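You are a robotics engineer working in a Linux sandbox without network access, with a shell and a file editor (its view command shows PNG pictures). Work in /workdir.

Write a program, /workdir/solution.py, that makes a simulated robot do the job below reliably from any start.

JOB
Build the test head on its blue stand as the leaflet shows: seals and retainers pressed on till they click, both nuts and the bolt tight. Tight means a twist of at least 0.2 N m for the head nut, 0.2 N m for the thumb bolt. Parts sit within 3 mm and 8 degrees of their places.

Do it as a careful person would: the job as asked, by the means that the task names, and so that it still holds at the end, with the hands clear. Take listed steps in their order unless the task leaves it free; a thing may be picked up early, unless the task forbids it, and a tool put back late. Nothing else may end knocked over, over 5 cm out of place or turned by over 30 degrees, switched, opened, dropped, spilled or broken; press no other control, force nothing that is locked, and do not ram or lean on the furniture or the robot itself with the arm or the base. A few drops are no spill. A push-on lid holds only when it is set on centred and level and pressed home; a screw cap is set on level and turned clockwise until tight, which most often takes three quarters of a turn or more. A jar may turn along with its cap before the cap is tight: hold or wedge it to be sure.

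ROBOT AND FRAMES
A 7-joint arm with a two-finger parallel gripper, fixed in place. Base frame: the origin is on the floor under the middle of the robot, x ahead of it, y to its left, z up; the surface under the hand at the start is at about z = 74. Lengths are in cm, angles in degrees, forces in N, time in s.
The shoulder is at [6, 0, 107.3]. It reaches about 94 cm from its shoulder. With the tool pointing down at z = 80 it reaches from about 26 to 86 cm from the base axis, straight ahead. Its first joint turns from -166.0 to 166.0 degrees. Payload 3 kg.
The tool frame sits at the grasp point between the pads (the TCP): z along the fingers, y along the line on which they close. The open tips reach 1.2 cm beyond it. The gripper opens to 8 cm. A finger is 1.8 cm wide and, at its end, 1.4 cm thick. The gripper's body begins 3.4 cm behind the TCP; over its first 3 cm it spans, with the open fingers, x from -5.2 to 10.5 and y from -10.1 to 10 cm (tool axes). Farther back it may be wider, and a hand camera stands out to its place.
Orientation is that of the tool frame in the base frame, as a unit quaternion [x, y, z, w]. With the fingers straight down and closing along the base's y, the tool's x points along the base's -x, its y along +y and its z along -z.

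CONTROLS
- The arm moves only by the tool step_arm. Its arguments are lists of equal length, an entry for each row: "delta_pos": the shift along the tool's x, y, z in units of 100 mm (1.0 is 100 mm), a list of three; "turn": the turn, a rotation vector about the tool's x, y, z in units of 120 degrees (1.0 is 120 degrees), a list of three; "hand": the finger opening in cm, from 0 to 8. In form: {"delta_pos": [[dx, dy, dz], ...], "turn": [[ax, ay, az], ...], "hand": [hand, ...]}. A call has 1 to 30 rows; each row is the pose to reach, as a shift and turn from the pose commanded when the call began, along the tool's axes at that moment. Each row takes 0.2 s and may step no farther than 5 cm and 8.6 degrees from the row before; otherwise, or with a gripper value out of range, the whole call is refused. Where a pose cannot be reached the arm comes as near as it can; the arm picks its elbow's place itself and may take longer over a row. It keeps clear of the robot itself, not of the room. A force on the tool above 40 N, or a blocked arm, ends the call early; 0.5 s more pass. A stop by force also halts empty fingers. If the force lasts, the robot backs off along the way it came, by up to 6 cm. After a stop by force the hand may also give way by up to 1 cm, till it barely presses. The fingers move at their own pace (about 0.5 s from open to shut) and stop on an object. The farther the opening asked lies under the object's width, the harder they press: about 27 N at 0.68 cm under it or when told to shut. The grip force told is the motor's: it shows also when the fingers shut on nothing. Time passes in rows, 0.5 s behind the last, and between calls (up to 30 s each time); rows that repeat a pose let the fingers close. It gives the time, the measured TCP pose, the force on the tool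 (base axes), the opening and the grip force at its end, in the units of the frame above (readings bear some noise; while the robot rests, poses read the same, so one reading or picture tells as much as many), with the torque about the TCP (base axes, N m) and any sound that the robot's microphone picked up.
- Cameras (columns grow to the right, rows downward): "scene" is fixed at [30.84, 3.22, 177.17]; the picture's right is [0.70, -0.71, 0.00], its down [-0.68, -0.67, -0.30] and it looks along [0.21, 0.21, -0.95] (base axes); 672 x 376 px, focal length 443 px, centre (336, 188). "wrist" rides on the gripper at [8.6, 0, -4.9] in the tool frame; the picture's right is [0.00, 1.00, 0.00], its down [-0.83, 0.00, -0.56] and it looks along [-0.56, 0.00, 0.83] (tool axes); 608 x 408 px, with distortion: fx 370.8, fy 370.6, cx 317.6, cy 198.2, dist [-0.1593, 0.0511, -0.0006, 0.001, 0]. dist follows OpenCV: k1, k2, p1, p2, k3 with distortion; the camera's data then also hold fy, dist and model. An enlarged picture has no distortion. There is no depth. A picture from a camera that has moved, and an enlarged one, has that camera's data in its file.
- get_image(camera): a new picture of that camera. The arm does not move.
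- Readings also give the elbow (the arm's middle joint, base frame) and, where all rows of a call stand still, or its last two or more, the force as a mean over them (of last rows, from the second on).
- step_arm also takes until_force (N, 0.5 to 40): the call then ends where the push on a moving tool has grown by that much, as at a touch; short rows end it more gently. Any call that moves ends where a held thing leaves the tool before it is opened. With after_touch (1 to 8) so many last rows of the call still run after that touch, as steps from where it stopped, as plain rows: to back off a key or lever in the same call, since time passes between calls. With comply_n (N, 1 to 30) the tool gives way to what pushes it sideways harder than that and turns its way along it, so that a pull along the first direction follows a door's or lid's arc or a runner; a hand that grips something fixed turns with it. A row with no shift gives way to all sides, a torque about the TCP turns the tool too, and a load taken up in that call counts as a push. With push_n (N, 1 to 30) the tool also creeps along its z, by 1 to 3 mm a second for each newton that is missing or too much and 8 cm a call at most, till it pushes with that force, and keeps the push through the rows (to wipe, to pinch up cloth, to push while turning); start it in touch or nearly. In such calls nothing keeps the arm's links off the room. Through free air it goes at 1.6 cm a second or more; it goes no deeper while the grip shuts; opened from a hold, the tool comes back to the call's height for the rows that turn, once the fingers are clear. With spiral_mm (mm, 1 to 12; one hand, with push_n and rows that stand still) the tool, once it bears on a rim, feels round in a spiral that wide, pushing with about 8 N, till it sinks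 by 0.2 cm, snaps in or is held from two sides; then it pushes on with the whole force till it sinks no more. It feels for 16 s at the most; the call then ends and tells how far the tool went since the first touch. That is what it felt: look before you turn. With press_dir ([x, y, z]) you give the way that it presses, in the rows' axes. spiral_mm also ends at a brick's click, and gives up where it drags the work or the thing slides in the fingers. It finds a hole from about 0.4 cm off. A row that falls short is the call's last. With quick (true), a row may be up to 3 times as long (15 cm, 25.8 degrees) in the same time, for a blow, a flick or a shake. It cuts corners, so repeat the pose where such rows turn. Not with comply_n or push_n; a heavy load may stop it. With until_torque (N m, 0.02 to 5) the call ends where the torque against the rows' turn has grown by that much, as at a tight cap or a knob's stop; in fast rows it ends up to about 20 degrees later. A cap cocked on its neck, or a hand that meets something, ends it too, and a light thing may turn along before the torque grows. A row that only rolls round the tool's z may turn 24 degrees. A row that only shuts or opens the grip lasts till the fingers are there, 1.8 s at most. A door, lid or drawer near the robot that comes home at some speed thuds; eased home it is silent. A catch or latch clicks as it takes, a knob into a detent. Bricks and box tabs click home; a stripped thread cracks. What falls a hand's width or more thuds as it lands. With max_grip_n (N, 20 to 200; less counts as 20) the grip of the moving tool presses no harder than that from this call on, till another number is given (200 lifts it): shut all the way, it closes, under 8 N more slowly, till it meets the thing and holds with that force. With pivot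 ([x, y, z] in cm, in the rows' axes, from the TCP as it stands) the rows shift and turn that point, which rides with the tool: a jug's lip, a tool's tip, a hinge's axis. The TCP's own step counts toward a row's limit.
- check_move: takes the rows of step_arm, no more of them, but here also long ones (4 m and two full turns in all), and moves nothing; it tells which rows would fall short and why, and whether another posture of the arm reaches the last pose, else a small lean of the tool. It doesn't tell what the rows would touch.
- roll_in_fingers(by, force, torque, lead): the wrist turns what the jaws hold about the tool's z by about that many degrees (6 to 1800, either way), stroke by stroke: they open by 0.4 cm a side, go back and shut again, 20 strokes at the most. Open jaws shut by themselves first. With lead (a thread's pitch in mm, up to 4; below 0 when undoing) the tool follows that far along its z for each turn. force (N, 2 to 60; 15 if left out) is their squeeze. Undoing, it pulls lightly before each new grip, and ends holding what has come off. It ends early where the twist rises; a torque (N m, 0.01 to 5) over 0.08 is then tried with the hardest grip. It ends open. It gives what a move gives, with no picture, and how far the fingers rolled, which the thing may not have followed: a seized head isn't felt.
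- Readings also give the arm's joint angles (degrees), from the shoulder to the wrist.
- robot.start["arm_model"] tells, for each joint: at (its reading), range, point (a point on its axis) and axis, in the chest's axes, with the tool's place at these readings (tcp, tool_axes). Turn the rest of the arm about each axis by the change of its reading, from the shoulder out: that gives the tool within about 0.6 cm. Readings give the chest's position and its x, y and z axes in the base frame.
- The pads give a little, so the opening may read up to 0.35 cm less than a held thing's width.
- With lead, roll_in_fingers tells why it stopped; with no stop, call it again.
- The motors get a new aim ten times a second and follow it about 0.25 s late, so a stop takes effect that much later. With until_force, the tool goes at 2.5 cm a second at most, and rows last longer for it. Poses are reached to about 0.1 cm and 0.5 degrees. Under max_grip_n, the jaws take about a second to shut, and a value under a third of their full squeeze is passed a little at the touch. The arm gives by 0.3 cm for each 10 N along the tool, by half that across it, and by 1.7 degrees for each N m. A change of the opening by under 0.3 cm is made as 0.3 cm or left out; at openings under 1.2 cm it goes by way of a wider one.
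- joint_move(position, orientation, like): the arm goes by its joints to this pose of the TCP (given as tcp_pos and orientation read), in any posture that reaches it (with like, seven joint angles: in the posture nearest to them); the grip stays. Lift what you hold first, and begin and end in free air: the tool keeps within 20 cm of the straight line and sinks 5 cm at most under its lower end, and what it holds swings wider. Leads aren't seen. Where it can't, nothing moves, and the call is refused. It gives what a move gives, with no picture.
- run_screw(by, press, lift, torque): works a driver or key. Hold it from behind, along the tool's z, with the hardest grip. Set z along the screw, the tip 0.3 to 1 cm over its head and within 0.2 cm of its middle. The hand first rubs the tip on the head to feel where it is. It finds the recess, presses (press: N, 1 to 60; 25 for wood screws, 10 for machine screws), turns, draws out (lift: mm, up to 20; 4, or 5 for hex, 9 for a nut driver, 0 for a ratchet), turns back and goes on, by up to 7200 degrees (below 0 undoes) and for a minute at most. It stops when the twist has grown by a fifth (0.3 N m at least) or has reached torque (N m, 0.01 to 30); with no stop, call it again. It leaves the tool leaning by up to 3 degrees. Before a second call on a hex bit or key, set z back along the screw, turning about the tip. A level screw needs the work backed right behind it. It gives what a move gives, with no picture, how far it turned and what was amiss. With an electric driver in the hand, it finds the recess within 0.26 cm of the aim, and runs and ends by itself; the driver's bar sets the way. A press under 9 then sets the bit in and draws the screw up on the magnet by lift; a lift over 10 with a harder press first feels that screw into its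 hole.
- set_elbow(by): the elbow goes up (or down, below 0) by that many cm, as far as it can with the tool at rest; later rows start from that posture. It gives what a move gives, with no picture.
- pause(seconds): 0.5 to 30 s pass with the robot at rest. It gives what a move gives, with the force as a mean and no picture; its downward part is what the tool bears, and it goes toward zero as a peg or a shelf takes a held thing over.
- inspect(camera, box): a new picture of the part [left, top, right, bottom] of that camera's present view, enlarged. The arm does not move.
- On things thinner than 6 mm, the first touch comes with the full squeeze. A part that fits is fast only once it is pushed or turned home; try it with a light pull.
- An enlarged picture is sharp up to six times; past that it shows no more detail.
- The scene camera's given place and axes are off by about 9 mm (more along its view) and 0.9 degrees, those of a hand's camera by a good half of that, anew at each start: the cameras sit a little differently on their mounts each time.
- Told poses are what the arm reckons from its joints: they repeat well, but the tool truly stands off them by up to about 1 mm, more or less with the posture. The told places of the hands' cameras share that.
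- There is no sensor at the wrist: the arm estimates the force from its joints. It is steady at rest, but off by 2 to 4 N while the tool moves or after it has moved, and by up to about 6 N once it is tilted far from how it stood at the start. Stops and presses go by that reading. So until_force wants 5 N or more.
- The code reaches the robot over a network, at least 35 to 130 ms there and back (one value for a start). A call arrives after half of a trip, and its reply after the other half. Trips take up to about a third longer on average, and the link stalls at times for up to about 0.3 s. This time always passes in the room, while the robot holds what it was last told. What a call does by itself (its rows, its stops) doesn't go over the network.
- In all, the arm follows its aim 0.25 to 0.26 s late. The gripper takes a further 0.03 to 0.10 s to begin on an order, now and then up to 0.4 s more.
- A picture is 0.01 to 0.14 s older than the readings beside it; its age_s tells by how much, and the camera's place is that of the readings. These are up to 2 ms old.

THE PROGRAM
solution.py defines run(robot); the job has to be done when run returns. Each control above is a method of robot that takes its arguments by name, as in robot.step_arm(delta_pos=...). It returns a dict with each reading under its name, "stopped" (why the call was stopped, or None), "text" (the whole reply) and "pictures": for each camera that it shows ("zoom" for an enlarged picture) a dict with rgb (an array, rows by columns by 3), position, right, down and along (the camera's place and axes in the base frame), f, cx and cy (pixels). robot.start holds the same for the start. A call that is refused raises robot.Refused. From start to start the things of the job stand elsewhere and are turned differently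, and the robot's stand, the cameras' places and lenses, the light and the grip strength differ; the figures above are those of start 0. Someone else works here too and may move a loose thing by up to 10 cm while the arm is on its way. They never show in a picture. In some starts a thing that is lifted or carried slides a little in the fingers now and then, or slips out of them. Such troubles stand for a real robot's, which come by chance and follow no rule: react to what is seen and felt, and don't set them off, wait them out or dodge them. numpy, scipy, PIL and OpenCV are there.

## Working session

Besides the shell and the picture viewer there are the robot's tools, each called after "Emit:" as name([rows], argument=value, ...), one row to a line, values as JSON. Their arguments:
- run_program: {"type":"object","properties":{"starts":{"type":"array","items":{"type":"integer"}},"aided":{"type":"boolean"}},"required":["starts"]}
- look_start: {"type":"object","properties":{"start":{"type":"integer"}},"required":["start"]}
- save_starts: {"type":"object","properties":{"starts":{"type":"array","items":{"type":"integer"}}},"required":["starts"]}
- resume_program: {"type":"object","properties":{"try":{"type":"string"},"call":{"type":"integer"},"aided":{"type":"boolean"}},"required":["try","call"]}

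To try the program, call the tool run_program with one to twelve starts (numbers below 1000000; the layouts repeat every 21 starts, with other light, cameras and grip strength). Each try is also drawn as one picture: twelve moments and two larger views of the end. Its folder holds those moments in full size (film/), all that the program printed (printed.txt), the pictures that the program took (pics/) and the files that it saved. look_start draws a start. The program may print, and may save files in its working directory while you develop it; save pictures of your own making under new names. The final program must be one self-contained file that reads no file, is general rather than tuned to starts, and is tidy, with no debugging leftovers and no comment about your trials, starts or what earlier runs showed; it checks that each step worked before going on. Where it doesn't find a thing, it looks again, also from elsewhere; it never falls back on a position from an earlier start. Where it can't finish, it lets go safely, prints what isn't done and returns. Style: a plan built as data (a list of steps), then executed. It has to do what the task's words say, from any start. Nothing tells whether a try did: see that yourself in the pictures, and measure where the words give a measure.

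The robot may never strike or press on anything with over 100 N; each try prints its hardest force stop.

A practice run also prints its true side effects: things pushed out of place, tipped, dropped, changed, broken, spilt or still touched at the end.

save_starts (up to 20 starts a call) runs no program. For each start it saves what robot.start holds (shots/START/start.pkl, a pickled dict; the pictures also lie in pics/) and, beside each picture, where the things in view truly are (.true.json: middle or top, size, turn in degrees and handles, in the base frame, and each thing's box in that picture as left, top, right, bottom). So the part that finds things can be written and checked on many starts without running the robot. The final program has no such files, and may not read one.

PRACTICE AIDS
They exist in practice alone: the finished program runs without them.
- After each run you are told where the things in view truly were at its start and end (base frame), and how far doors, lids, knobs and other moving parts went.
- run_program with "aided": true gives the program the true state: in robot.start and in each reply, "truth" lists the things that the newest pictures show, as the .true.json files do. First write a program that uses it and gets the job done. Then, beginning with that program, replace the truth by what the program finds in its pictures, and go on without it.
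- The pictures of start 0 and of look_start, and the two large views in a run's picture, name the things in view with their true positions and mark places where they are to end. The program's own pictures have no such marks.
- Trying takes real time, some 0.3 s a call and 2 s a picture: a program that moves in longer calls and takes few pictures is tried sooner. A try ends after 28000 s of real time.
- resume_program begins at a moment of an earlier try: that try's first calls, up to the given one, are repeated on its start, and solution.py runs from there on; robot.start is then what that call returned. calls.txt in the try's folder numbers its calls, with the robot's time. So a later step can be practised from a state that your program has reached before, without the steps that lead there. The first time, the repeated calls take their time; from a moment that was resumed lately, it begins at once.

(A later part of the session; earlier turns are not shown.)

```bash
cd /workdir && cat src/h_sight.py
```

```text
# ---------------------------------------------------------------- finding and measuring things

SURVEY = ((30, -6), (38, 14), (2, 12), (-30, 10), (-30, -8), (0, -8))       # in the stand's axes
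FARTHER = ((16, 2), (-16, 2), (55, -5), (-50, 0), (55, 22), (-40, 25), (25, 28), (15, -18), (-15, -18))


def standing(at, yaw):
    return pose((at[0], at[1], BENCH), spin(Z * yaw))


def on_bench():
    """The hold of a thing that stands level: it may only slide and turn."""
    return stiffness((3, 3, 0.02), (0.1, 0.1, 10))


def find_blue(view, shape, areas, yaws):
    """The best fit of a blue fixture among the blue patches of a picture."""
    best = Fit(np.eye(4))
    for level in (0.15, 0.4, 0.65):
        blue = (view.tone[..., 2] - view.tone[..., 0] > level).astype(np.uint8)
        for contour in cv2.findContours(blue, cv2.RETR_EXTERNAL, cv2.CHAIN_APPROX_SIMPLE)[0]:
            middle, sides, turn = cv2.minAreaRect(view.on_level(contour[:, 0], BENCH + 1)[:, :2].astype(np.float32))
            if areas[0] < sides[0] * sides[1] < areas[1] and norm(middle) < 110:
                guesses = [standing(middle, yaw) for yaw in yaws(middle, turn + 90 * (sides[0] < sides[1]))]
                for found in view.seek(shape, guesses, 4, 0.35, level=True)[:1]:
                    fit = view.fit(shape, found.pose, stiffness((3, 3, 0.5), (0.5, 0.5, 10)), reach=0.6)
                    middle_seen = view.holds(view.project(fit.pose[:3, 3]), 40)
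                    best = fit if middle_seen and fit.score > best.score else best
    return best


class Sight:
    """Finds the fixtures and the parts, and keeps the scene up to date."""

    def __init__(self, arm, scene, mover):
        self.arm, self.scene, self.mover, self.eye = arm, scene, mover, Eye(arm, scene)
        self.blanks = []        # places that looked like a part from afar, but not from near
        self.missed = []        # places where a part was thought to be, but was not
        self.hint = None        # where a part went missing

    # viewpoints

    def look_from(self, camera, yaw, tilt):
        self.mover.go(pose(camera, upright(yaw, tilt) @ MOUNT[:3, :3]) @ inv(MOUNT))
        return self.eye.view()

    def look_down(self, point, distance=38, turn=0):
        """A whole picture from above the point, or as nearly above it as the arm reaches; or None."""
        obstacles = Obstacles(self.scene)
        tools = [self.eye.aim(point, heading(point) + turn, tilt, distance, 0.12) for tilt in range(26, -30, -9)]
        for tool, room in zip(tools, self.arm.chain.solve(tools)[1]):
            if room > 3 and obstacles.clearance(BODY + fingers(OPEN), tool) > 2:
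                self.mover.go(tool, opening=OPEN)
                return self.eye.view()
        return None

    def face(self, part, distance):
        """Brings the camera to where it sees a part slantwise and unhidden, from a new side; tells if it could."""
        arm, middle = self.arm, part.middle
        ways = [(heading(middle) + turn, tilt) for turn in range(-180, 180, 30) for tilt in (0, 14, -14)]
        tools = [self.eye.aim(middle, yaw, tilt, distance, 0.12) for yaw, tilt in ways]
        joints, room = arm.chain.solve(tools)
        obstacles, points = Obstacles(self.scene), part.skin[::len(part.skin) // 30 + 1]
        ranked = []
        for i in np.flatnonzero(room > 3):
            eye = (tools[i] @ MOUNT)[:3, 3]
            hidden = self.scene.screen(eye, middle, part.kind.size / 2, part).hides(points, eye, 0.3).mean()
            again = sum(angle(eye - middle, other - middle) < 35 for other in part.eyes[-3:])
            ranked.append((4 * hidden + 3 * again + abs(ways[i][1]) / 30 + abs(joints[i, 6]) / 200
                           + abs(joints[i, 6] - arm.joints[6]) / 400, i))
        for _, i in sorted(ranked):
            if obstacles.clearance(BODY + fingers(OPEN), tools[i]) > 1.5:
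                self.mover.go(tools[i], opening=OPEN)
                part.eyes.append((tools[i] @ MOUNT)[:3, 3])
                return True
        return False

    def close_view(self, points, margin, *skipped):
        """An enlarged picture of what lies within margin of the points; the skipped things hide nothing."""
        middle = (points.min(0) + points.max(0)) / 2
        view = self.eye.view(around(points, margin)).coarse(middle)
        radius = norm(points - middle, axis=1).max() + margin
        view.screen = view.hand + self.scene.screen(view.eye, middle, radius, *skipped)
        return view

    # the fixtures

    def find_stand(self):
        def facing_robot(middle, yaw):
            return [yaw + 180 * (abs(wrap(yaw + 90 - heading(middle))) > 90) + more for more in range(-9, 10, 3)]

        first = heading(self.arm.tool[:3, 3])
        for more in (0, -35, 35, -70, 70, -105, 105, -140, 140):
            yaw = np.clip(wrap(first + more), -150, 150)
            view = self.look_from(spin(Z * yaw) @ (50, 0, BENCH + 52), yaw, 18)
            fit = find_blue(view, STAND, (150, 380), facing_robot)
            if fit.score > 0.55:
                return self.scene.add(STANDS, standing(fit.pose[:3, 3], heading(fit.pose[:3, 0])), loose=False)
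        raise Trouble('the stand is not to be seen')

    def find_leaflet(self, view):
        guesses = [self.scene.stand.pose @ pose(Y * 22, spin(Z * yaw)) for yaw in np.arange(-24, 25, 1.5)]
        rough = [found for x in (-10, 0, 10) for found in
                 view.seek(LEAFLET, [shifted(guess, guess[:3, 0] * x) for guess in guesses], 9, 0.6, level=True)[:2]]
        fits = [view.fit(LEAFLET, view.seek(LEAFLET, [found.pose], 3, 0.3, level=True)[0].pose, on_bench(), reach=1)
                for found in rough]
        return max(fits, key=lambda fit: fit.score).pose

    def find_board(self):
        def any_side(_, yaw):
            return [yaw + side + more for side in (0, 90, 180, 270) for more in (-3, 0, 3)]

        scene = self.scene
        for place in ((28, 0, 0), (-28, 0, 0), (45, 5, 0), (0, 0, 0), (35, 18, 0), (-45, 5, 0)):
            view = self.look_down(apply(scene.stand.pose, place), 44)
            if view:
                fit = find_blue(view, BOARD, (400, 900), any_side)
                fit = view.fit(BOARD, standing(fit.pose[:3, 3], heading(fit.pose[:3, 0])), on_bench(), reach=0.6)
                trace('board', '%.2f' % fit.score, fit.pose[:3, 3], heading(fit.pose[:3, 0]))
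                if fit.score > 0.45:
                    scene.remove(scene.board)
                    scene.board = scene.add(BOARDS, standing(fit.pose[:3, 3], heading(fit.pose[:3, 0])), loose=False)
                    scene.hues[1:] = [np.median(view.hues(1)[view.silhouette(scene.board.shape)], 0)]
                    return
        raise Trouble('the kitting board is not to be seen')

    def set_up(self):
        """Finds the stand, the leaflet and the board, and how the camera sits."""
        scene, eye = self.scene, self.eye
        scene.things = []
        stand = scene.stand = self.find_stand()
        yaw = heading(stand.pose[:3, 1])
        wide = self.look_from(apply(stand.pose, (0, -6, 52)), yaw, 0)
        scene.leaflet = scene.add(LEAFLETS, self.find_leaflet(wide), loose=False)
        views = []
        for turn, tilt, distance in ((0, 22, 27), (-85, 0, 27), (0, -8, 30), (85, 0, 27), (160, 0, 27), (90, 25, 26)):
            self.mover.go(eye.aim(apply(stand.pose, Z * 3), yaw + turn, tilt, distance, 0.1))
            views.append(eye.view(stand.skin))
        eye.calibrate(views, stand)
        scene.leaflet.pose = self.find_leaflet(eye.place(wide))
        hues, covered = wide.hues(2), grown(wide.silhouette(stand.shape + scene.leaflet.shape + wide.hand), 8)
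        near = (norm(wide.ground(BENCH) - stand.pose[:3, 3], axis=2) < 20) & ~covered & (hues.sum(2) > -0.1)
        scene.hues = [np.median(hues[near], 0)]
        self.find_board()
        scene.footings = [point for thing in scene.things for point in thing.skin[::5] if point[2] < BENCH + 1]

    # loose parts

    def tell(self, point, kinds, *skipped):
        """What part, of one of these kinds, is seen at the point; or None."""
        found, views = [], {}
        for kind in kinds:
            if sum(thing.kind is kind for thing in self.scene.assembly()) == kind.count:
                continue
            margin = 2.6 if kind.size < 4 else 10.5
            if margin not in views:
                views[margin] = self.close_view(point[None], margin, *skipped)
            fit = identify(self.scene, views[margin], kind, point)
            found.append(Thing(kind, fit.pose, score=fit.score))
            if fit.score > 0.7:
                break
        if found: trace('   tell', point[:2], *['%s %.2f/%.0f' % (p.kind.name.split()[-1], p.score, p.lean) for p in found])
        return max([part for part in found if part.score > part.kind.least], key=self.scene.merit, default=None)

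    def bench_in(self, view, seen, covered):
        """Which pixels of a whole picture look at the bench, or at things on it; notes where it is bare."""
        scene, ground = self.scene, view.ground(BENCH)
        known = cv2.erode(scene.solid() | scene.bare, disc(2))
        known = known[scene.cells(ground.reshape(-1, 3))].reshape(covered.shape) > 0
        steps = norm(cv2.morphologyEx(cv2.GaussianBlur(view.tone, (0, 0), 1.2), cv2.MORPH_GRADIENT, disc(2)), axis=2)
        count, labels = cv2.connectedComponents((~grown(~seen['bench'] | covered | (steps > 0.13), 2)).astype(np.uint8))
        bench = (np.bincount(labels[known & (labels > 0)], minlength=count) > 200)[labels]
        near = (norm(ground[..., :2], axis=2) < 105) & (norm(ground - view.eye, axis=2) < 70)
        scene.bare[scene.cells(ground[bench & near])] = True
        inside = np.zeros(covered.shape, np.uint8)
        if (bench | known).any():
            cv2.fillConvexPoly(inside, cv2.convexHull(cv2.findNonZero((bench | known).astype(np.uint8))), 1)
        return near & grown(inside, 2)

    def scan(self, view):
        """Drops the parts that a whole picture shows to be gone, and adds those that are new."""
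        scene, middle = self.scene, view.on_level(view.centre, BENCH)
        seen, edge = layers(scene, view, middle), 0.35 / view.pixel_size(middle)
        masks = {thing: view.silhouette(BOARD_PEGS.at(thing.pose) if thing is scene.board else thing.shape)
                 for thing in scene.things}
        hand = view.silhouette(view.hand)
        for part in scene.loose():
            own = masks[part] & ~np.any([mask for thing, mask in masks.items() if thing is not part] + [hand], axis=0)
            if (view.holds(view.project(part.skin)).all() and own.sum() > 0.7 * masks[part].sum()
                    and seen['part'][own].mean() < 0.15):
                self.miss(part)
        covered = grown(hand, 3 * edge) | grown(masks[scene.leaflet], 2.5 * edge)
        inside = self.bench_in(view, seen, covered | masks[scene.stand]) & ~covered
        for colour, area, kinds in SEARCHES:
            unknown = inside & seen[colour]
            for thing in scene.things:
                if colour == 'grey' or not thing.kind.decks or thing is scene.board:
                    unknown &= ~grown(masks[thing], edge)
            for point in patches(view, unknown, area)[:8]:
                point, pixel = scene.meeting(view.eye, point), view.project(point).round().astype(int)
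                if not unknown[pixel[1], pixel[0]] and any(masks[p][pixel[1], pixel[0]] for p in scene.loose()):
                    continue
                if any(tried is kinds and norm(point - blank) < 1 for blank, tried in self.blanks):
                    continue
                part = self.tell(point, kinds)
                if part and self.admit(part):
                    masks[part] = view.silhouette(part.shape)
                    unknown &= ~grown(masks[part], edge)
                else:
                    self.blanks.append((point, kinds))

    def admit(self, part):
        """Takes a newly seen part into the scene, in the stead of what was thought to be there."""
        scene, kind = self.scene, part.kind
        if any(thing.kind is kind and norm(thing.middle - part.middle) < 1.5 for thing in scene.assembly()):
            return False
        for other in scene.loose():
            if norm(other.middle - part.middle) < (max(1, 0.6 * kind.size) if other.kind is kind else 1):
                scene.remove(other)
        scene.things.append(part)
        spare = max(0, sum(thing.kind is kind for thing in scene.things) - kind.count)
        for other in sorted(scene.loose(kind), key=lambda other: other.score)[:spare]:
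            if other.merit < 0.5:
                scene.remove(other)
        if part.merit > 0.6:
            scene.footings.append(part.middle)
        return part in scene.things

    def miss(self, part):
        trace('missed', part.kind.name, part.middle)
        self.scene.remove(part)
        self.missed.append(part.middle)
        self.hint = part.middle

    def survey(self):
        for x, y in SURVEY:
            view = self.look_down(apply(self.scene.stand.pose, (x, y, 0)))
            if view:
                self.scan(view)

    def comb(self, kind, turn):
        """Looks for a grey part on the stand itself, where it does not stand out by its colour."""
        scene = self.scene
        if kind.colour in TINTS or scene.loose(kind) or not self.look_down(scene.stand.middle, 30, turn):
            return
        points = strays(scene, self.close_view(scene.stand.skin, 1, *scene.assembly()))
        found = [part for part in (self.tell(point, [kind]) for point in points) if part and part.merit > 0.43]
        if found:
            self.admit(max(found, key=lambda part: part.score - 0.15 * sum(
                norm(part.middle - point) < 3 for point in self.missed[-4:])))

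    def doubt(self, kind, thorough):
        """Looks again at the parts that one of this kind may have been taken for; first at those too many."""
        scene = self.scene
        for part in scene.loose():
            many = sum(other.kind is part.kind for other in scene.things) > part.kind.count
            if part.kind in rivals(kind) and (many or thorough) and part in scene.things and not scene.loose(kind):
                self.examine(part, 1)

    def search(self, kind):
        """Looks about, wider and wider and from several sides, till a promising part of this kind is known."""
        scene = self.scene
        places = [apply(scene.stand.pose, (x, y, 0)) for x, y in SURVEY + FARTHER]
        views = [(place, 38, 0) for place in places] + [(place, 30, turn) for turn in (80, -80) for place in places[:8]]
        if self.hint is not None:
            hint = np.r_[self.hint[:2], BENCH]
            views[:len(SURVEY)] = sorted(views[:len(SURVEY)], key=lambda view: norm(view[0] - hint))
            views = [(hint, 36, 0), (hint, 30, 100), (hint, 30, -100)] + views
        for count, (place, distance, turn) in enumerate(views):
            if any(part.failures < 4 for part in scene.loose(kind)):
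                return
            if count % 5 == 0:
                self.blanks = []
            if count in (3, 9, 19):
                self.doubt(kind, count > 3)
            view = self.look_down(place, distance, turn)
            if view:
                self.scan(view)
            if count in (2, 8, 13, 18):
                self.comb(kind, wrap(count * 45))
        if not scene.loose(kind):
            raise Trouble(f'no {kind.name} is to be seen')
        for part in scene.loose(kind):
            part.failures = 0

    def measure(self, part, least):
        """Puts a resting part's pose right, unless it is hidden from here; drops the part if it is gone."""
        scene, kind = self.scene, part.kind
        view = self.close_view(part.skin, 1.2, part)
        if view.screen.hides(part.skin[::7], view.eye).mean() > 0.5:
            trace('hidden', kind.name)
            return True
        fit = fit_resting(scene, view, kind, [part.pose], 0.9)
        if fit.score < (0.75 if kind.size < 4 else 0.4):
            other = identify(scene, view, kind, apply(part.pose, kind.thickest))
            near = norm(apply(other.pose, kind.middle) - part.middle) < kind.size
            fit = other if near and other.score > fit.score + 0.02 else fit
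        trace('measure', kind.name, '%.2f' % fit.score, fit.pose[:3, 3] - part.pose[:3, 3], 'lean %.0f' % angle(fit.pose[:3, 2], Z), check(kind, fit.pose))
        if fit.score < least:
            self.miss(part)
        else:
            part.pose, part.score = fit.pose, fit.score
        return fit.score >= least

    def follow_board(self, view):
        """Puts the board's place right, if this picture shows that it has been pushed."""
        board = self.scene.board
        if view.holds(view.project(board.skin)).mean() > 0.5:
            found = view.seek(BOARD, [board.pose], 3, 0.15, level=True)[0]
            kept = view.fit(BOARD, board.pose, stiffness(0.002, 0.002), reach=0.3)
            moved = view.fit(BOARD, found.pose, stiffness(1, 1), reach=0.3)
            trace('   board %.2f %.2f' % (kept.score, moved.score), offset(moved.pose, board.pose)[:3])
            if moved.score > max(0.45, kept.score + 0.15):
                board.pose = standing(moved.pose[:3, 3], heading(moved.pose[:3, 0]))

    def examine(self, part, sure=0.55):
        """Looks at a loose part and at what is round it; tells whether it is there, and of the kind thought."""
        if not self.face(part, 27):
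            self.miss(part)
            return False
        view = self.eye.view()
        self.follow_board(view)
        if self.measure(part, part.kind.least - 0.03) and part.score < sure:
            other = self.tell(apply(part.pose, part.kind.thickest), rivals(part.kind), part)
            if other and self.scene.merit(other) > self.scene.merit(part) + 0.03:
                self.miss(part)
                self.admit(other)
        self.scan(view)
        return part in self.scene.things

    # parts in the fingers and on the stand

    def drift(self, view, near, *skipped):
        """The small move that takes the assembly from its known place to where this picture shows it."""
        things = [thing for thing in self.scene.assembly() if thing.kind is not SPRINGS and thing not in skipped]
        shape = sum((thing.shape for thing in things), Shape()).at(pose(-near))
        hiding = self.scene.screen(view.eye, near, 8, *things)
        fit = replace(view, screen=view.screen + hiding).fit(shape, pose(near), stiffness((0.1, 0.1, 0.05), 0.08))
        trace('   drift %.2f' % fit.score, fit.pose[:3, 3] - near)
        return fit.pose @ pose(-near)

    def measure_held(self, part, view):
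        """Puts right how the part sits in the fingers; its pose is in tool axes."""
        expected = view.tool @ part.pose
        view, shape = looks(self.scene, view, part.kind, expected[:3, 3])
        shape, axes = shape.at(part.pose), view.tool[:3, :3]
        hold = stiffness((0.15, 0.06, 0.15), (0.8, 3, 1), axes)
        depth = np.r_[unit(apply(expected, part.kind.middle) - view.eye), 0, 0, 0]
        guesses = [view.tool @ pose(rot=spin(Y * turn)) for turn in (0, -3, 3, -6, 6, -10, 10, -15, 15)]
        starts = [view.tool] + [found.pose for found in view.seek(shape, guesses, 0.8, 0.04)[:2]]
        firm = hold + np.outer(depth, depth) / 0.02 ** 2
        fits = [view.fit(shape, start, firm, view.tool, reach=0.1) for start in starts]
        fit = max(fits, key=lambda fit: fit.score + 0.03 * (fit is fits[0]))
        slid = norm(fit.pose[:3, 3] - view.tool[:3, 3])
        if slid > (0.35 if part.kind is SPRINGS else 0.15):
            fit = view.fit(shape, fit.pose, hold, view.tool, reach=0.1)
        elif part.kind is SPRINGS and angle(fit.pose[:3, 2], axes[:, 2]) < 5:
            fit.pose = view.tool    # the ends of its coil are too uneven to tell so small a move
        if fit.score < 0.55 and part.kind.size > 3:
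            sunk = [shifted(guess, -Z * drop) for guess in guesses for drop in (0.5, 1, 1.5, 2)]
            fits = [view.fit(shape, found.pose, hold, reach=0.15) for found in view.seek(shape, sunk, 0.6, 0.05)[:4]]
            fit = max(fits + [fit], key=lambda other: other.score + 0.08 * (other is fit))
        step = offset(inv(view.tool) @ fit.pose, np.eye(4))  #DEV
        part.pose = inv(view.tool) @ fit.pose @ part.pose
        trace('   held', part.kind.name, *['%.2f' % f.score for f in fits], 'slid %.2f' % slid, step[:3], np.degrees(step[3:]), check(part.kind, view.tool @ part.pose))
        return fit.score

    def measure_bolt(self, bolt):
        """Puts right how the bolt sits in the fingers: its knob may have slid, and its tip swung about that."""
        def seen(height, around_it):
            frame = self.arm.tool @ bolt.pose @ pose(Z * height)
            view, shape = self.close_view(apply(frame, around_it), 1.6), BOLT.at(pose(-Z * height))
            view.screen = view.hand
            start = view.seek(shape, [frame], 1.1, 0.03)[0].pose
            fit = view.fit(shape, start, stiffness((0.1, 0.1, 0.003), 0.2, view.frame[:3, :3]), reach=0.06)
            trace('   bolt', '%.2f' % fit.score, apply(inv(view.tool), fit.pose[:3, 3]) - apply(bolt.pose, Z * height))
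            return apply(inv(view.tool), fit.pose[:3, 3]), apply(inv(view.tool), view.eye), fit.score

        length = BOLTS.core
        knob, _, knob_score = seen(length, [-Z * 0.8, Z * 0.2])
        bolt.pose = shifted(bolt.pose, knob - apply(bolt.pose, Z * length))
        tip, eye, tip_score = seen(0, [Z * 0, Z * 1])
        tips = tip + np.outer(np.arange(-3, 3, 0.01), unit(tip - eye))
        tip = tips[abs(norm(tips - knob, axis=1) - length).argmin()]
        turn = swing(bolt.pose[:3, 2], knob - tip)
        bolt.pose = pose(knob, turn) @ pose(-knob) @ bolt.pose
        trace('   swung', rotvec(turn), check(BOLTS, self.arm.tool @ bolt.pose))
        return min(knob_score, tip_score)

    def height(self, part, axis, above):
        """How high the foot is of a part that stands on this axis, by its portion above that height; or None."""
        shape = part.kind.shape
        view = self.close_view(apply(part.pose, shape.skin()[shape.skin()[:, 2] > above]), 0.6, part)
        guess = pose((*axis, part.pose[2, 3]), part.pose[:3, :3])
        found = view.seek(shape, [shifted(guess, -Z * drop) for drop in (0, 0.15, 0.3)], 0.15, 0.03)[0].pose
        fit = view.fit(shape, found, stiffness((0.005, 0.005, 0.3), 0.1), guess, reach=0.08)
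        trace('   height %.2f' % fit.score)
        return fit.pose[2, 3] if fit.score > 0.33 else None

    def on_axis(self, kind, target, heights, *skipped):
        """The best fit of a part that sits over its place on the stand, at about one of these heights."""
        skin = apply(target, kind.shape.skin())
        view = self.close_view(np.r_[skin + Z * min(heights), skin + Z * max(heights)], 1.5, *skipped)
        screen, view.screen = view.screen, view.hand + kind.shape.at(target)
        drift = self.drift(view, target[:3, 3], *skipped)
        view.screen, target = screen, drift @ target
        painted, shape = looks(self.scene, view, kind, target[:3, 3])
        guesses = [target @ pose(Z * height) for height in heights]
        fits = [painted.fit(shape, start, stiffness((0.05, 0.05, 0.4), (2, 2, 1)),
                            pose((*target[:2, 3], start[2, 3]), target[:3, :3]), reach=0.15)
                for start in guesses[:1] + [found.pose for found in painted.seek(shape, guesses, 0.3, 0.04)[:2]]]
        likes = [likeness(self.scene, view, kind, fit) for fit in fits]
        best = fits[np.argmax(likes)]
        best.score *= min(1, max(likes) / 0.3)
        trace('   on axis', kind.name, '%.2f %.2f' % (best.score, max(likes)), apply(inv(target), best.pose[:3, 3]), 'lean %.1f' % angle(best.pose[:3, 2], Z), check(kind, best.pose))
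        return replace(best, pose=inv(drift) @ best.pose)
```

```bash
cd /workdir && cat src/i_grasps.py src/k_plan.py
```

```text
# ---------------------------------------------------------------- choosing grasps

TILTS = np.arange(-60, 61, 6)
HOVER = pose(-Z * 5)        # where the hand waits before a grasp, in the axes of the grasp


@dataclass(eq=False)
class Grasp:
    tool: np.ndarray
    grip: Grip
    opening: float
    tilt: float = None      # the tilt with which the part is set down again; None if it is to be built in


def corners(shape):
    points = np.concatenate(shape.pieces())
    return points[ConvexHull(points).vertices]


def lowest_points(gap):
    """The corners of the hand that may come near the floor, and how far each should keep from it."""
    body = corners(BODY)
    tips = np.concatenate(fingers(gap).pieces())
    tips, body = tips[tips[:, 2] > -1], body[body[:, 2] > -12]
    return np.r_[tips, body], np.r_[np.full(len(tips), 0.07), np.full(len(body), 0.3)]


def raised(scene, tools, gap):
    """The tool poses, lifted where the hand would touch the floor."""
    points, margins = lowest_points(gap)
    points = np.einsum('nij,kj->nki', tools[:, :3, :3], points) + tools[:, None, :3, 3]
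    tools[:, 2, 3] += np.maximum(0, (scene.floor(points) + margins - points[..., 2]).max(1))
    return tools


def pinches(scene, part, grip):
    """Tool poses that take a resting part by this grip with the fingers level, and a cost for each."""
    a, b = apply(part.pose, [grip.a, grip.b])
    askew = 0
    if grip.across is not None:
        across = part.pose[:3, :3] @ grip.across
        askew = max(0, abs(across[2]) - 0.2)
        yaws = heading(across) + np.array([90, 270]) if askew < 0.25 else []
    elif abs(part.pose[2, 2]) > 0.985:
        yaws = np.arange(0, 360, 15) + 4 * part.failures    # each new try weighs other directions
    else:
        yaws = heading(part.pose[:3, 2]) + np.array([0, 180])
    line, length = spread(a, b, norm(b - a) / 14 + 1e-9), max(norm(b - a), 0.5)
    places = [(point, side, depth) for point in spread(a, b, 1.1)
              for side in (0, -0.35, 0.35, -0.7, 0.7) for depth in (0.2, 0.55, 0.9)]
    points, sides, depths = (np.array(column) for column in zip(*places))
    tools, costs = [np.zeros((0, 4, 4))], [np.zeros(0)]
    for yaw in yaws:
        for tilt in TILTS:
            rot, way = upright(yaw, tilt), spin(Z * yaw)[:, 0]
            some = np.tile(pose(rot=rot), (len(places), 1, 1))
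            low = min(rot[2] @ (x, 0, TIP) for x in (-0.9, 0.9))
            some[:, :3, 3] = points + np.outer(sides - 0.7 * rot[:, 2] @ way, way) - np.outer(low + depths, Z)
            some = raised(scene, some, grip.width + 0.8)
            x, _, z = np.moveaxis((line - some[:, None, :3, 3]) @ rot, -1, 0)
            depth = np.minimum(np.minimum(0.9 - abs(x), TIP - z), z + 0.5)
            covered = np.clip(depth / 0.2, 0, 1).mean(1) * length / min(length, 1.4)
            cost = (3 * np.maximum(0, 1 - covered) + 0.4 * abs(sides) + 0.8 * np.maximum(0, 0.6 - depth.max(1))
                    + 0.05 * norm(points - part.middle, axis=1) + (tilt / 70) ** 2 + 30 * askew)
            keep = [i for i in np.argsort(cost)[:12] if covered[i] > 0.25]
            tools.append(some[keep])
            costs.append(cost[keep])
    return np.concatenate(tools), np.concatenate(costs)


def skewed(tools, by):
    """The tool poses with the hand leant toward the robot, out of the plane of the pads."""
    pads = tools[:, :3, 3] + 0.7 * tools[:, :3, 2]
    outward = tools[:, :3, 1] * np.sign((tools[:, :2, 1] * pads[:, :2]).sum(1))[:, None]
    turns = Rotation.from_rotvec(np.cross(outward, Z) * by, degrees=True).as_matrix()
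    tools = tools.copy()
    tools[:, :3, :3] = turns @ tools[:, :3, :3]
    tools[:, :3, 3] = pads - 0.7 * tools[:, :3, 2]
    return tools


def squared(held, grip):
    """A part's pose in tool axes once the pads have pressed it square and centred."""
    line = apply(held, spread(grip.a, grip.b, 0.2))
    at = line[norm(line - Z * 0.5, axis=1).argmin()]
    if grip.across is None:
        turn = swing(held[:3, 2], held[:3, 2] * (1, 0, 1))
    else:
        across = held[:3, :3] @ grip.across
        turn = swing(across, Y * np.sign(across[1]))
    return pose(at * (1, 0, 1), turn) @ pose(-at) @ held


def levelled(part, grip):
    """The part as it will lie once level fingers have shut on it."""
    if grip.across is None:
        return part
    at, across = apply(part.pose, grip.b), part.pose[:3, :3] @ grip.across
    return replace(part, pose=pose(at, swing(across, across * (1, 1, 0))) @ pose(-at) @ part.pose)


def releases(part, tools, gap):
    """For each grasp, the best tilt at which to set the part down again, and the cost of how it then lies."""
    kind, held = part.kind, inv(tools) @ part.pose
    rises = np.array([upright(0, tilt)[2] for tilt in TILTS])
    points, margins = lowest_points(gap)
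    ups = np.einsum('tj,njk->ntk', rises, held[:, :3, :3])
    lowest = held[:, :3, 3] @ rises.T + (ups @ corners(kind.shape).T).min(-1)
    drop = np.maximum(0, lowest - (rises @ points.T - margins).min(1))
    lean, tipping = np.degrees(np.arccos(np.clip(ups[..., 2], -1, 1))), kind.tipping(ups)
    lying = 7 + np.where(lean > 88, (lean - 88) / 7, (88 - lean) * kind.size / 60)
    costs = np.minimum(lying + 8 * (lean > kind.topples), 15 + (180 - lean) / 8)
    costs = np.where(tipping < 1, 1.5 * tipping, costs)
    costs += drop * (1.5 + kind.size / 3) + 20 * (drop > 1.2) + (TILTS / 80) ** 2
    return TILTS[costs.argmin(1)], costs.min(1)


class Planner:
    """Chooses among tool poses, by reach and by clearance."""

    def __init__(self, arm, scene):
        self.arm, self.scene = arm, scene
        self.failed = []        # the tool poses of grasps that did not work

    def strain(self, tools):
        """The cost of the arm's posture at each pose; infinite where it is out of reach."""
        joints, room = self.arm.chain.solve(tools)
        cost = abs(joints[:, 6]) / 200 + abs(joints[:, 6] - self.arm.joints[6]) / 300 + np.maximum(0, 15 - room) / 15
        return np.where((room >= 1) & self.scene.keeps_off(self.arm.chain.forearm(joints)), cost, np.inf)

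    def best(self, tools, costs, hands, obstacles, way, leaving=None):
        """The best tool pose with room for one of the hands on the way (tool axes) to it, as
        (cost, index of the pose, index of the hand); leaving gives the room on the way out from a pose."""
        tools, best = np.asarray(tools), (np.inf, None, None)
        costs = np.broadcast_to(costs, len(tools))
        order = np.argsort(costs)
        for batch in np.array_split(order, len(order) // 150 + 1):
            if not len(batch) or costs[batch[0]] > best[0]:
                break
            totals = costs[batch] + self.strain(tools[batch]) + 0.2 * self.strain(tools[batch] @ way)
            for total, i in sorted(zip(totals, batch)):
                for k, hand in enumerate(hands):
                    if total + 0.5 * k < best[0]:
                        free = obstacles.along(hand, [tools[i], tools[i] @ way], 0.05)
                        if leaving and free >= 0.05:
                            free = min(free, leaving(tools[i]))
                        if free >= 0.05:
                            best = min(best, (total + 0.5 * k + 4 * max(0, 0.45 - free), i, k))
        return best

    def grasp(self, part, grip, tools, costs, *skipped):
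        openings, others = (grip.width + 1.0, grip.width + 0.5), Obstacles(self.scene, part, *skipped)
        for tool in self.failed:
            alike = np.einsum('nij,ij->n', tools[:, :3, :3], tool[:3, :3]) > 1 + 2 * np.cos(np.radians(25))
            costs = costs + 3 * (alike & (norm(tools[:, :3, 3] - tool[:3, 3], axis=1) < 2))
        *hands, shut = [BODY + fingers(gap) for gap in (*openings, grip.width - 0.15)]
        cost, i, k = self.best(tools, costs, hands, Obstacles(self.scene, *skipped, aim=part), HOVER,
                               lambda tool: others.along(shut, [tool, shifted(tool, Z * 3)], 0.05))
        return (cost, i, None) if i is None else (cost, i, Grasp(tools[i], grip, openings[k]))

    def building_grasp(self, part, *skipped):
        """A grasp with which the part can be built in; or None."""
        kind, grip = part.kind, part.kind.grips[0]
        if part.lean < 10:
            at = apply(part.pose, Z * (kind.tips + TIP))
            yaws = np.arange(0, 360, 10) if kind.round else heading(part.pose[:3, 0]) + np.array([0, 180])
            sides = (0, -0.25, 0.25, -0.5, 0.5) if kind.round else (0,)
            lifts = (0, 0.2) if grip.b[2] > kind.tips + 0.45 else (0,)
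            moves = [(side, 0, -lift) for side in sides for lift in lifts]
            tools = np.array([pose(at, upright(yaw)) @ pose(move) for move in moves for yaw in yaws])
            tools, costs = raised(self.scene, tools, grip.width + 1), np.repeat(np.abs(moves)[:, 0] * 2.0, len(yaws))
            costs += 8 * np.maximum(0, tools[:, 2, 3] - at[2] - 0.08)
            keep = tools[:, 2, 3] < at[2] + 0.35
        elif kind.slant:
            tools, costs = pinches(self.scene, part, grip)
            slants = np.degrees(np.arccos(np.clip(-tools[:, :3, 2] @ part.pose[:3, 2], -1, 1)))
            costs, keep = costs + slants / 25, slants < kind.slant
        else:
            return None
        return self.grasp(part, grip, tools[keep], costs[keep], *skipped)[2]

    def moving_grasp(self, part, *skipped):
        """The grasp that best serves to stand the part up, or else to bring it to a better place; or None."""
        best = (25, None)
        for rank, grip in enumerate(part.kind.grips):
            tools, costs = pinches(self.scene, part, grip)
            if not len(tools):
                continue
            tilts, outcomes = releases(levelled(part, grip), tools, grip.width + 1)
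            for skew in (0, 7, 14) if norm(part.middle[:2]) > 78 else (0,):
                leaning = skewed(tools, skew)
                clear = raised(self.scene, leaning.copy(), grip.width + 0.8)
                lifts = clear[:, 2, 3] - leaning[:, 2, 3]
                totals = costs + outcomes + 0.5 * rank + skew / 4 + 6 * lifts
                keep = (totals < best[0]) & (lifts < 0.45)
                cost, i, grasp = self.grasp(part, grip, clear[keep], totals[keep], *skipped)
                if cost < best[0]:
                    best = cost, replace(grasp, tilt=tilts[keep][i])
        return best[1]

    def freeing_grasp(self, part):
        """A grasp from whatever side is free, to bring a small part out of a corner as it lies; or None."""
        kind, best = part.kind, (np.inf, None)
        for yaw in range(0, 180, 12) if kind.size < 4 else ():
            across = spin(Z * (yaw + 4 * part.failures))[:, 0] @ part.pose[:3, :3]
            width = np.ptp(corners(kind.shape) @ across)
            grip = Grip(kind.middle, kind.middle, width, across, leeway=width - 0.25)
            cost, _, grasp = self.grasp(part, grip, *pinches(self.scene, part, grip))
            if cost < best[0]:
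                best = cost, replace(grasp, tilt=np.degrees(np.arcsin(grasp.tool[2, 0])))
        return best[1]

    def blocker(self, part):
        """A loose thing that can be moved and whose going lets the hand at the part; or None."""
        near = [other for other in self.scene.loose() if other is not part and norm(other.middle - part.middle) < 19]
        near.sort(key=lambda other: norm(other.middle - part.middle) - other.kind.size / 2)
        for count in range(1, min(len(near), 5) + 1):
            if self.moving_grasp(part, *near[:count]) and self.moving_grasp(near[count - 1]):
                return near[count - 1]
        return None

    def setting_down(self, held, tilt, gap):
        """The tool pose at which the held part comes down on a free place, where it can be taken again."""
        def again(tool):
            frame = tool @ held.pose
            if held.kind.tipping(frame[2, :3]) < 1:
                return pose(tool[:3, 3], upright(heading(tool[:3, 1]) - 90))
            return pose(tool[:3, 3] + Z, upright(heading(frame[:3, 2]), 45))

        points, margins = lowest_points(gap)
        tools, costs = [], []
        for spot, cost in self.scene.spots(self.arm.tool[:3, 3], held.kind.size / 2):
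            for yaw in heading(spot) + np.arange(0, 360, 30):
                tool = pose(rot=upright(yaw, tilt))
                frame = tool @ held.pose
                low = min(apply(frame, corners(held.kind.shape))[:, 2].min(), (points @ tool[2, :3] - margins).min())
                tools.append(shifted(tool, spot - (*apply(frame, held.kind.middle)[:2], low)))
                costs.append(cost)
        hand, obstacles, i = BODY + fingers(gap), Obstacles(self.scene, floor=False), None
        if tools:
            costs = costs + np.minimum(5, self.strain([again(tool) for tool in tools]))
            i = self.best(tools, costs, [hand], obstacles, HOVER,
                          lambda tool: max(0.05, obstacles.clearance(hand, again(tool)) - 1))[1]
        if i is None:
            raise Trouble(f'there is no free place for the {held.kind.name}')
        return tools[i]


# ---------------------------------------------------------------- the plan

STROKE = 19                 # how far the fingers roll either way when they turn a nut
TIGHT = 0.3                 # the twist, in N m, that a nut or the bolt has to bear
ATTEMPTS = 7
SIDES = ('intake', 'exhaust')

VALVE_PLACES = [Place(kind.name, kind, STANDS, at + Z * (PLATE - POCKET), 0.4, apart=5, until=HEADS)
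                for kind, at in zip((INTAKE, EXHAUST), STEMS)]
HEAD_PLACE = Place('cylinder head', HEADS, STANDS, Z * PLATE, 8.9, short=1.35)
NUT_PLACES = [Place(f'{side} nut', NUTS, STANDS, at + Z * (PLATE + 2), 1.9, 0.75, 0.75)
              for side, at in zip(SIDES, STUDS)]
CARRIER_PLACE = Place('rocker carrier', CARRIERS, HEADS, POST + Z * 3.6, 1.6, until=BOLTS)
BOLT_PLACE = Place('thumb bolt', BOLTS, HEADS, POST + Z * 2.85, 8.3, 0.72, 0.7, 0.25, apart=4)


def on_stems(kind, height, *more, **named):
    return [Place(f'{side} {kind.name}', kind, HEADS, at + Z * height, *more, **named)
            for side, at in zip(SIDES, STEMS)]


RETAINER_PLACES = on_stems(RETAINERS, 6.87, 1.95, 0.12, 0.12)
PLAN = [
    (Job.prepare, None),
    (Job.secure, None),
    *[(Job.put, place) for place in VALVE_PLACES],
    (Job.put, HEAD_PLACE),
    *[(action, place) for place in NUT_PLACES for action in (Job.put, Job.tighten)],
    (Job.align, HEAD_PLACE),
    *[(Job.put, place) for place in on_stems(SEATS, 3.6, 5.2, 0.7)],
    *[(action, place) for place in on_stems(SEALS, 4.35, 4.45, 0.1, 0.1) for action in (Job.put, Job.press)],
    *[(Job.put, place) for place in on_stems(SPRINGS, 3.955, 4.85, slack=0.6, apart=4)],
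    *[(action, place) for place in RETAINER_PLACES for action in (Job.put, Job.press)],
    *[(Job.put, place) for place in on_stems(CAPS, 8.1, 0.7, slack=0.4, until=CARRIERS)],
    *[(Job.recheck, place) for place in RETAINER_PLACES],
    (Job.put, CARRIER_PLACE),
    (Job.put, BOLT_PLACE),
    (Job.tighten, BOLT_PLACE),
    (Job.withdraw, None),
]


def describe(step):
    action, place = step
    return f'{action.__name__} {place.name}' if place else action.__name__


def execute(job):
    left, failures = PLAN[len(job.done):], Counter()
    while left and failures[left[0]] < ATTEMPTS:
        action, place = step = left[0]
        LOG['tag'] = describe(step).replace(' ', '_'); trace('=====', describe(step), failures[step])
        try:
            action(job, place)
            left = left[1:]
            job.done = PLAN[:PLAN.index(left[0])] if left else PLAN; checkpoint(job)
        except (Trouble, job.arm.robot.Refused) as trouble:
            print(f'{describe(step)}: {trouble}'); trace('TROUBLE', trouble)
            failures[step] += 1
            job.recover()
            empty = job.knocked_off(place)
            left = [other for other in PLAN if other in left or other[1] in empty]
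    print('not done: ' + ', '.join(map(describe, left)) if left else 'done')


def run(robot):
    execute(Job(robot))
```

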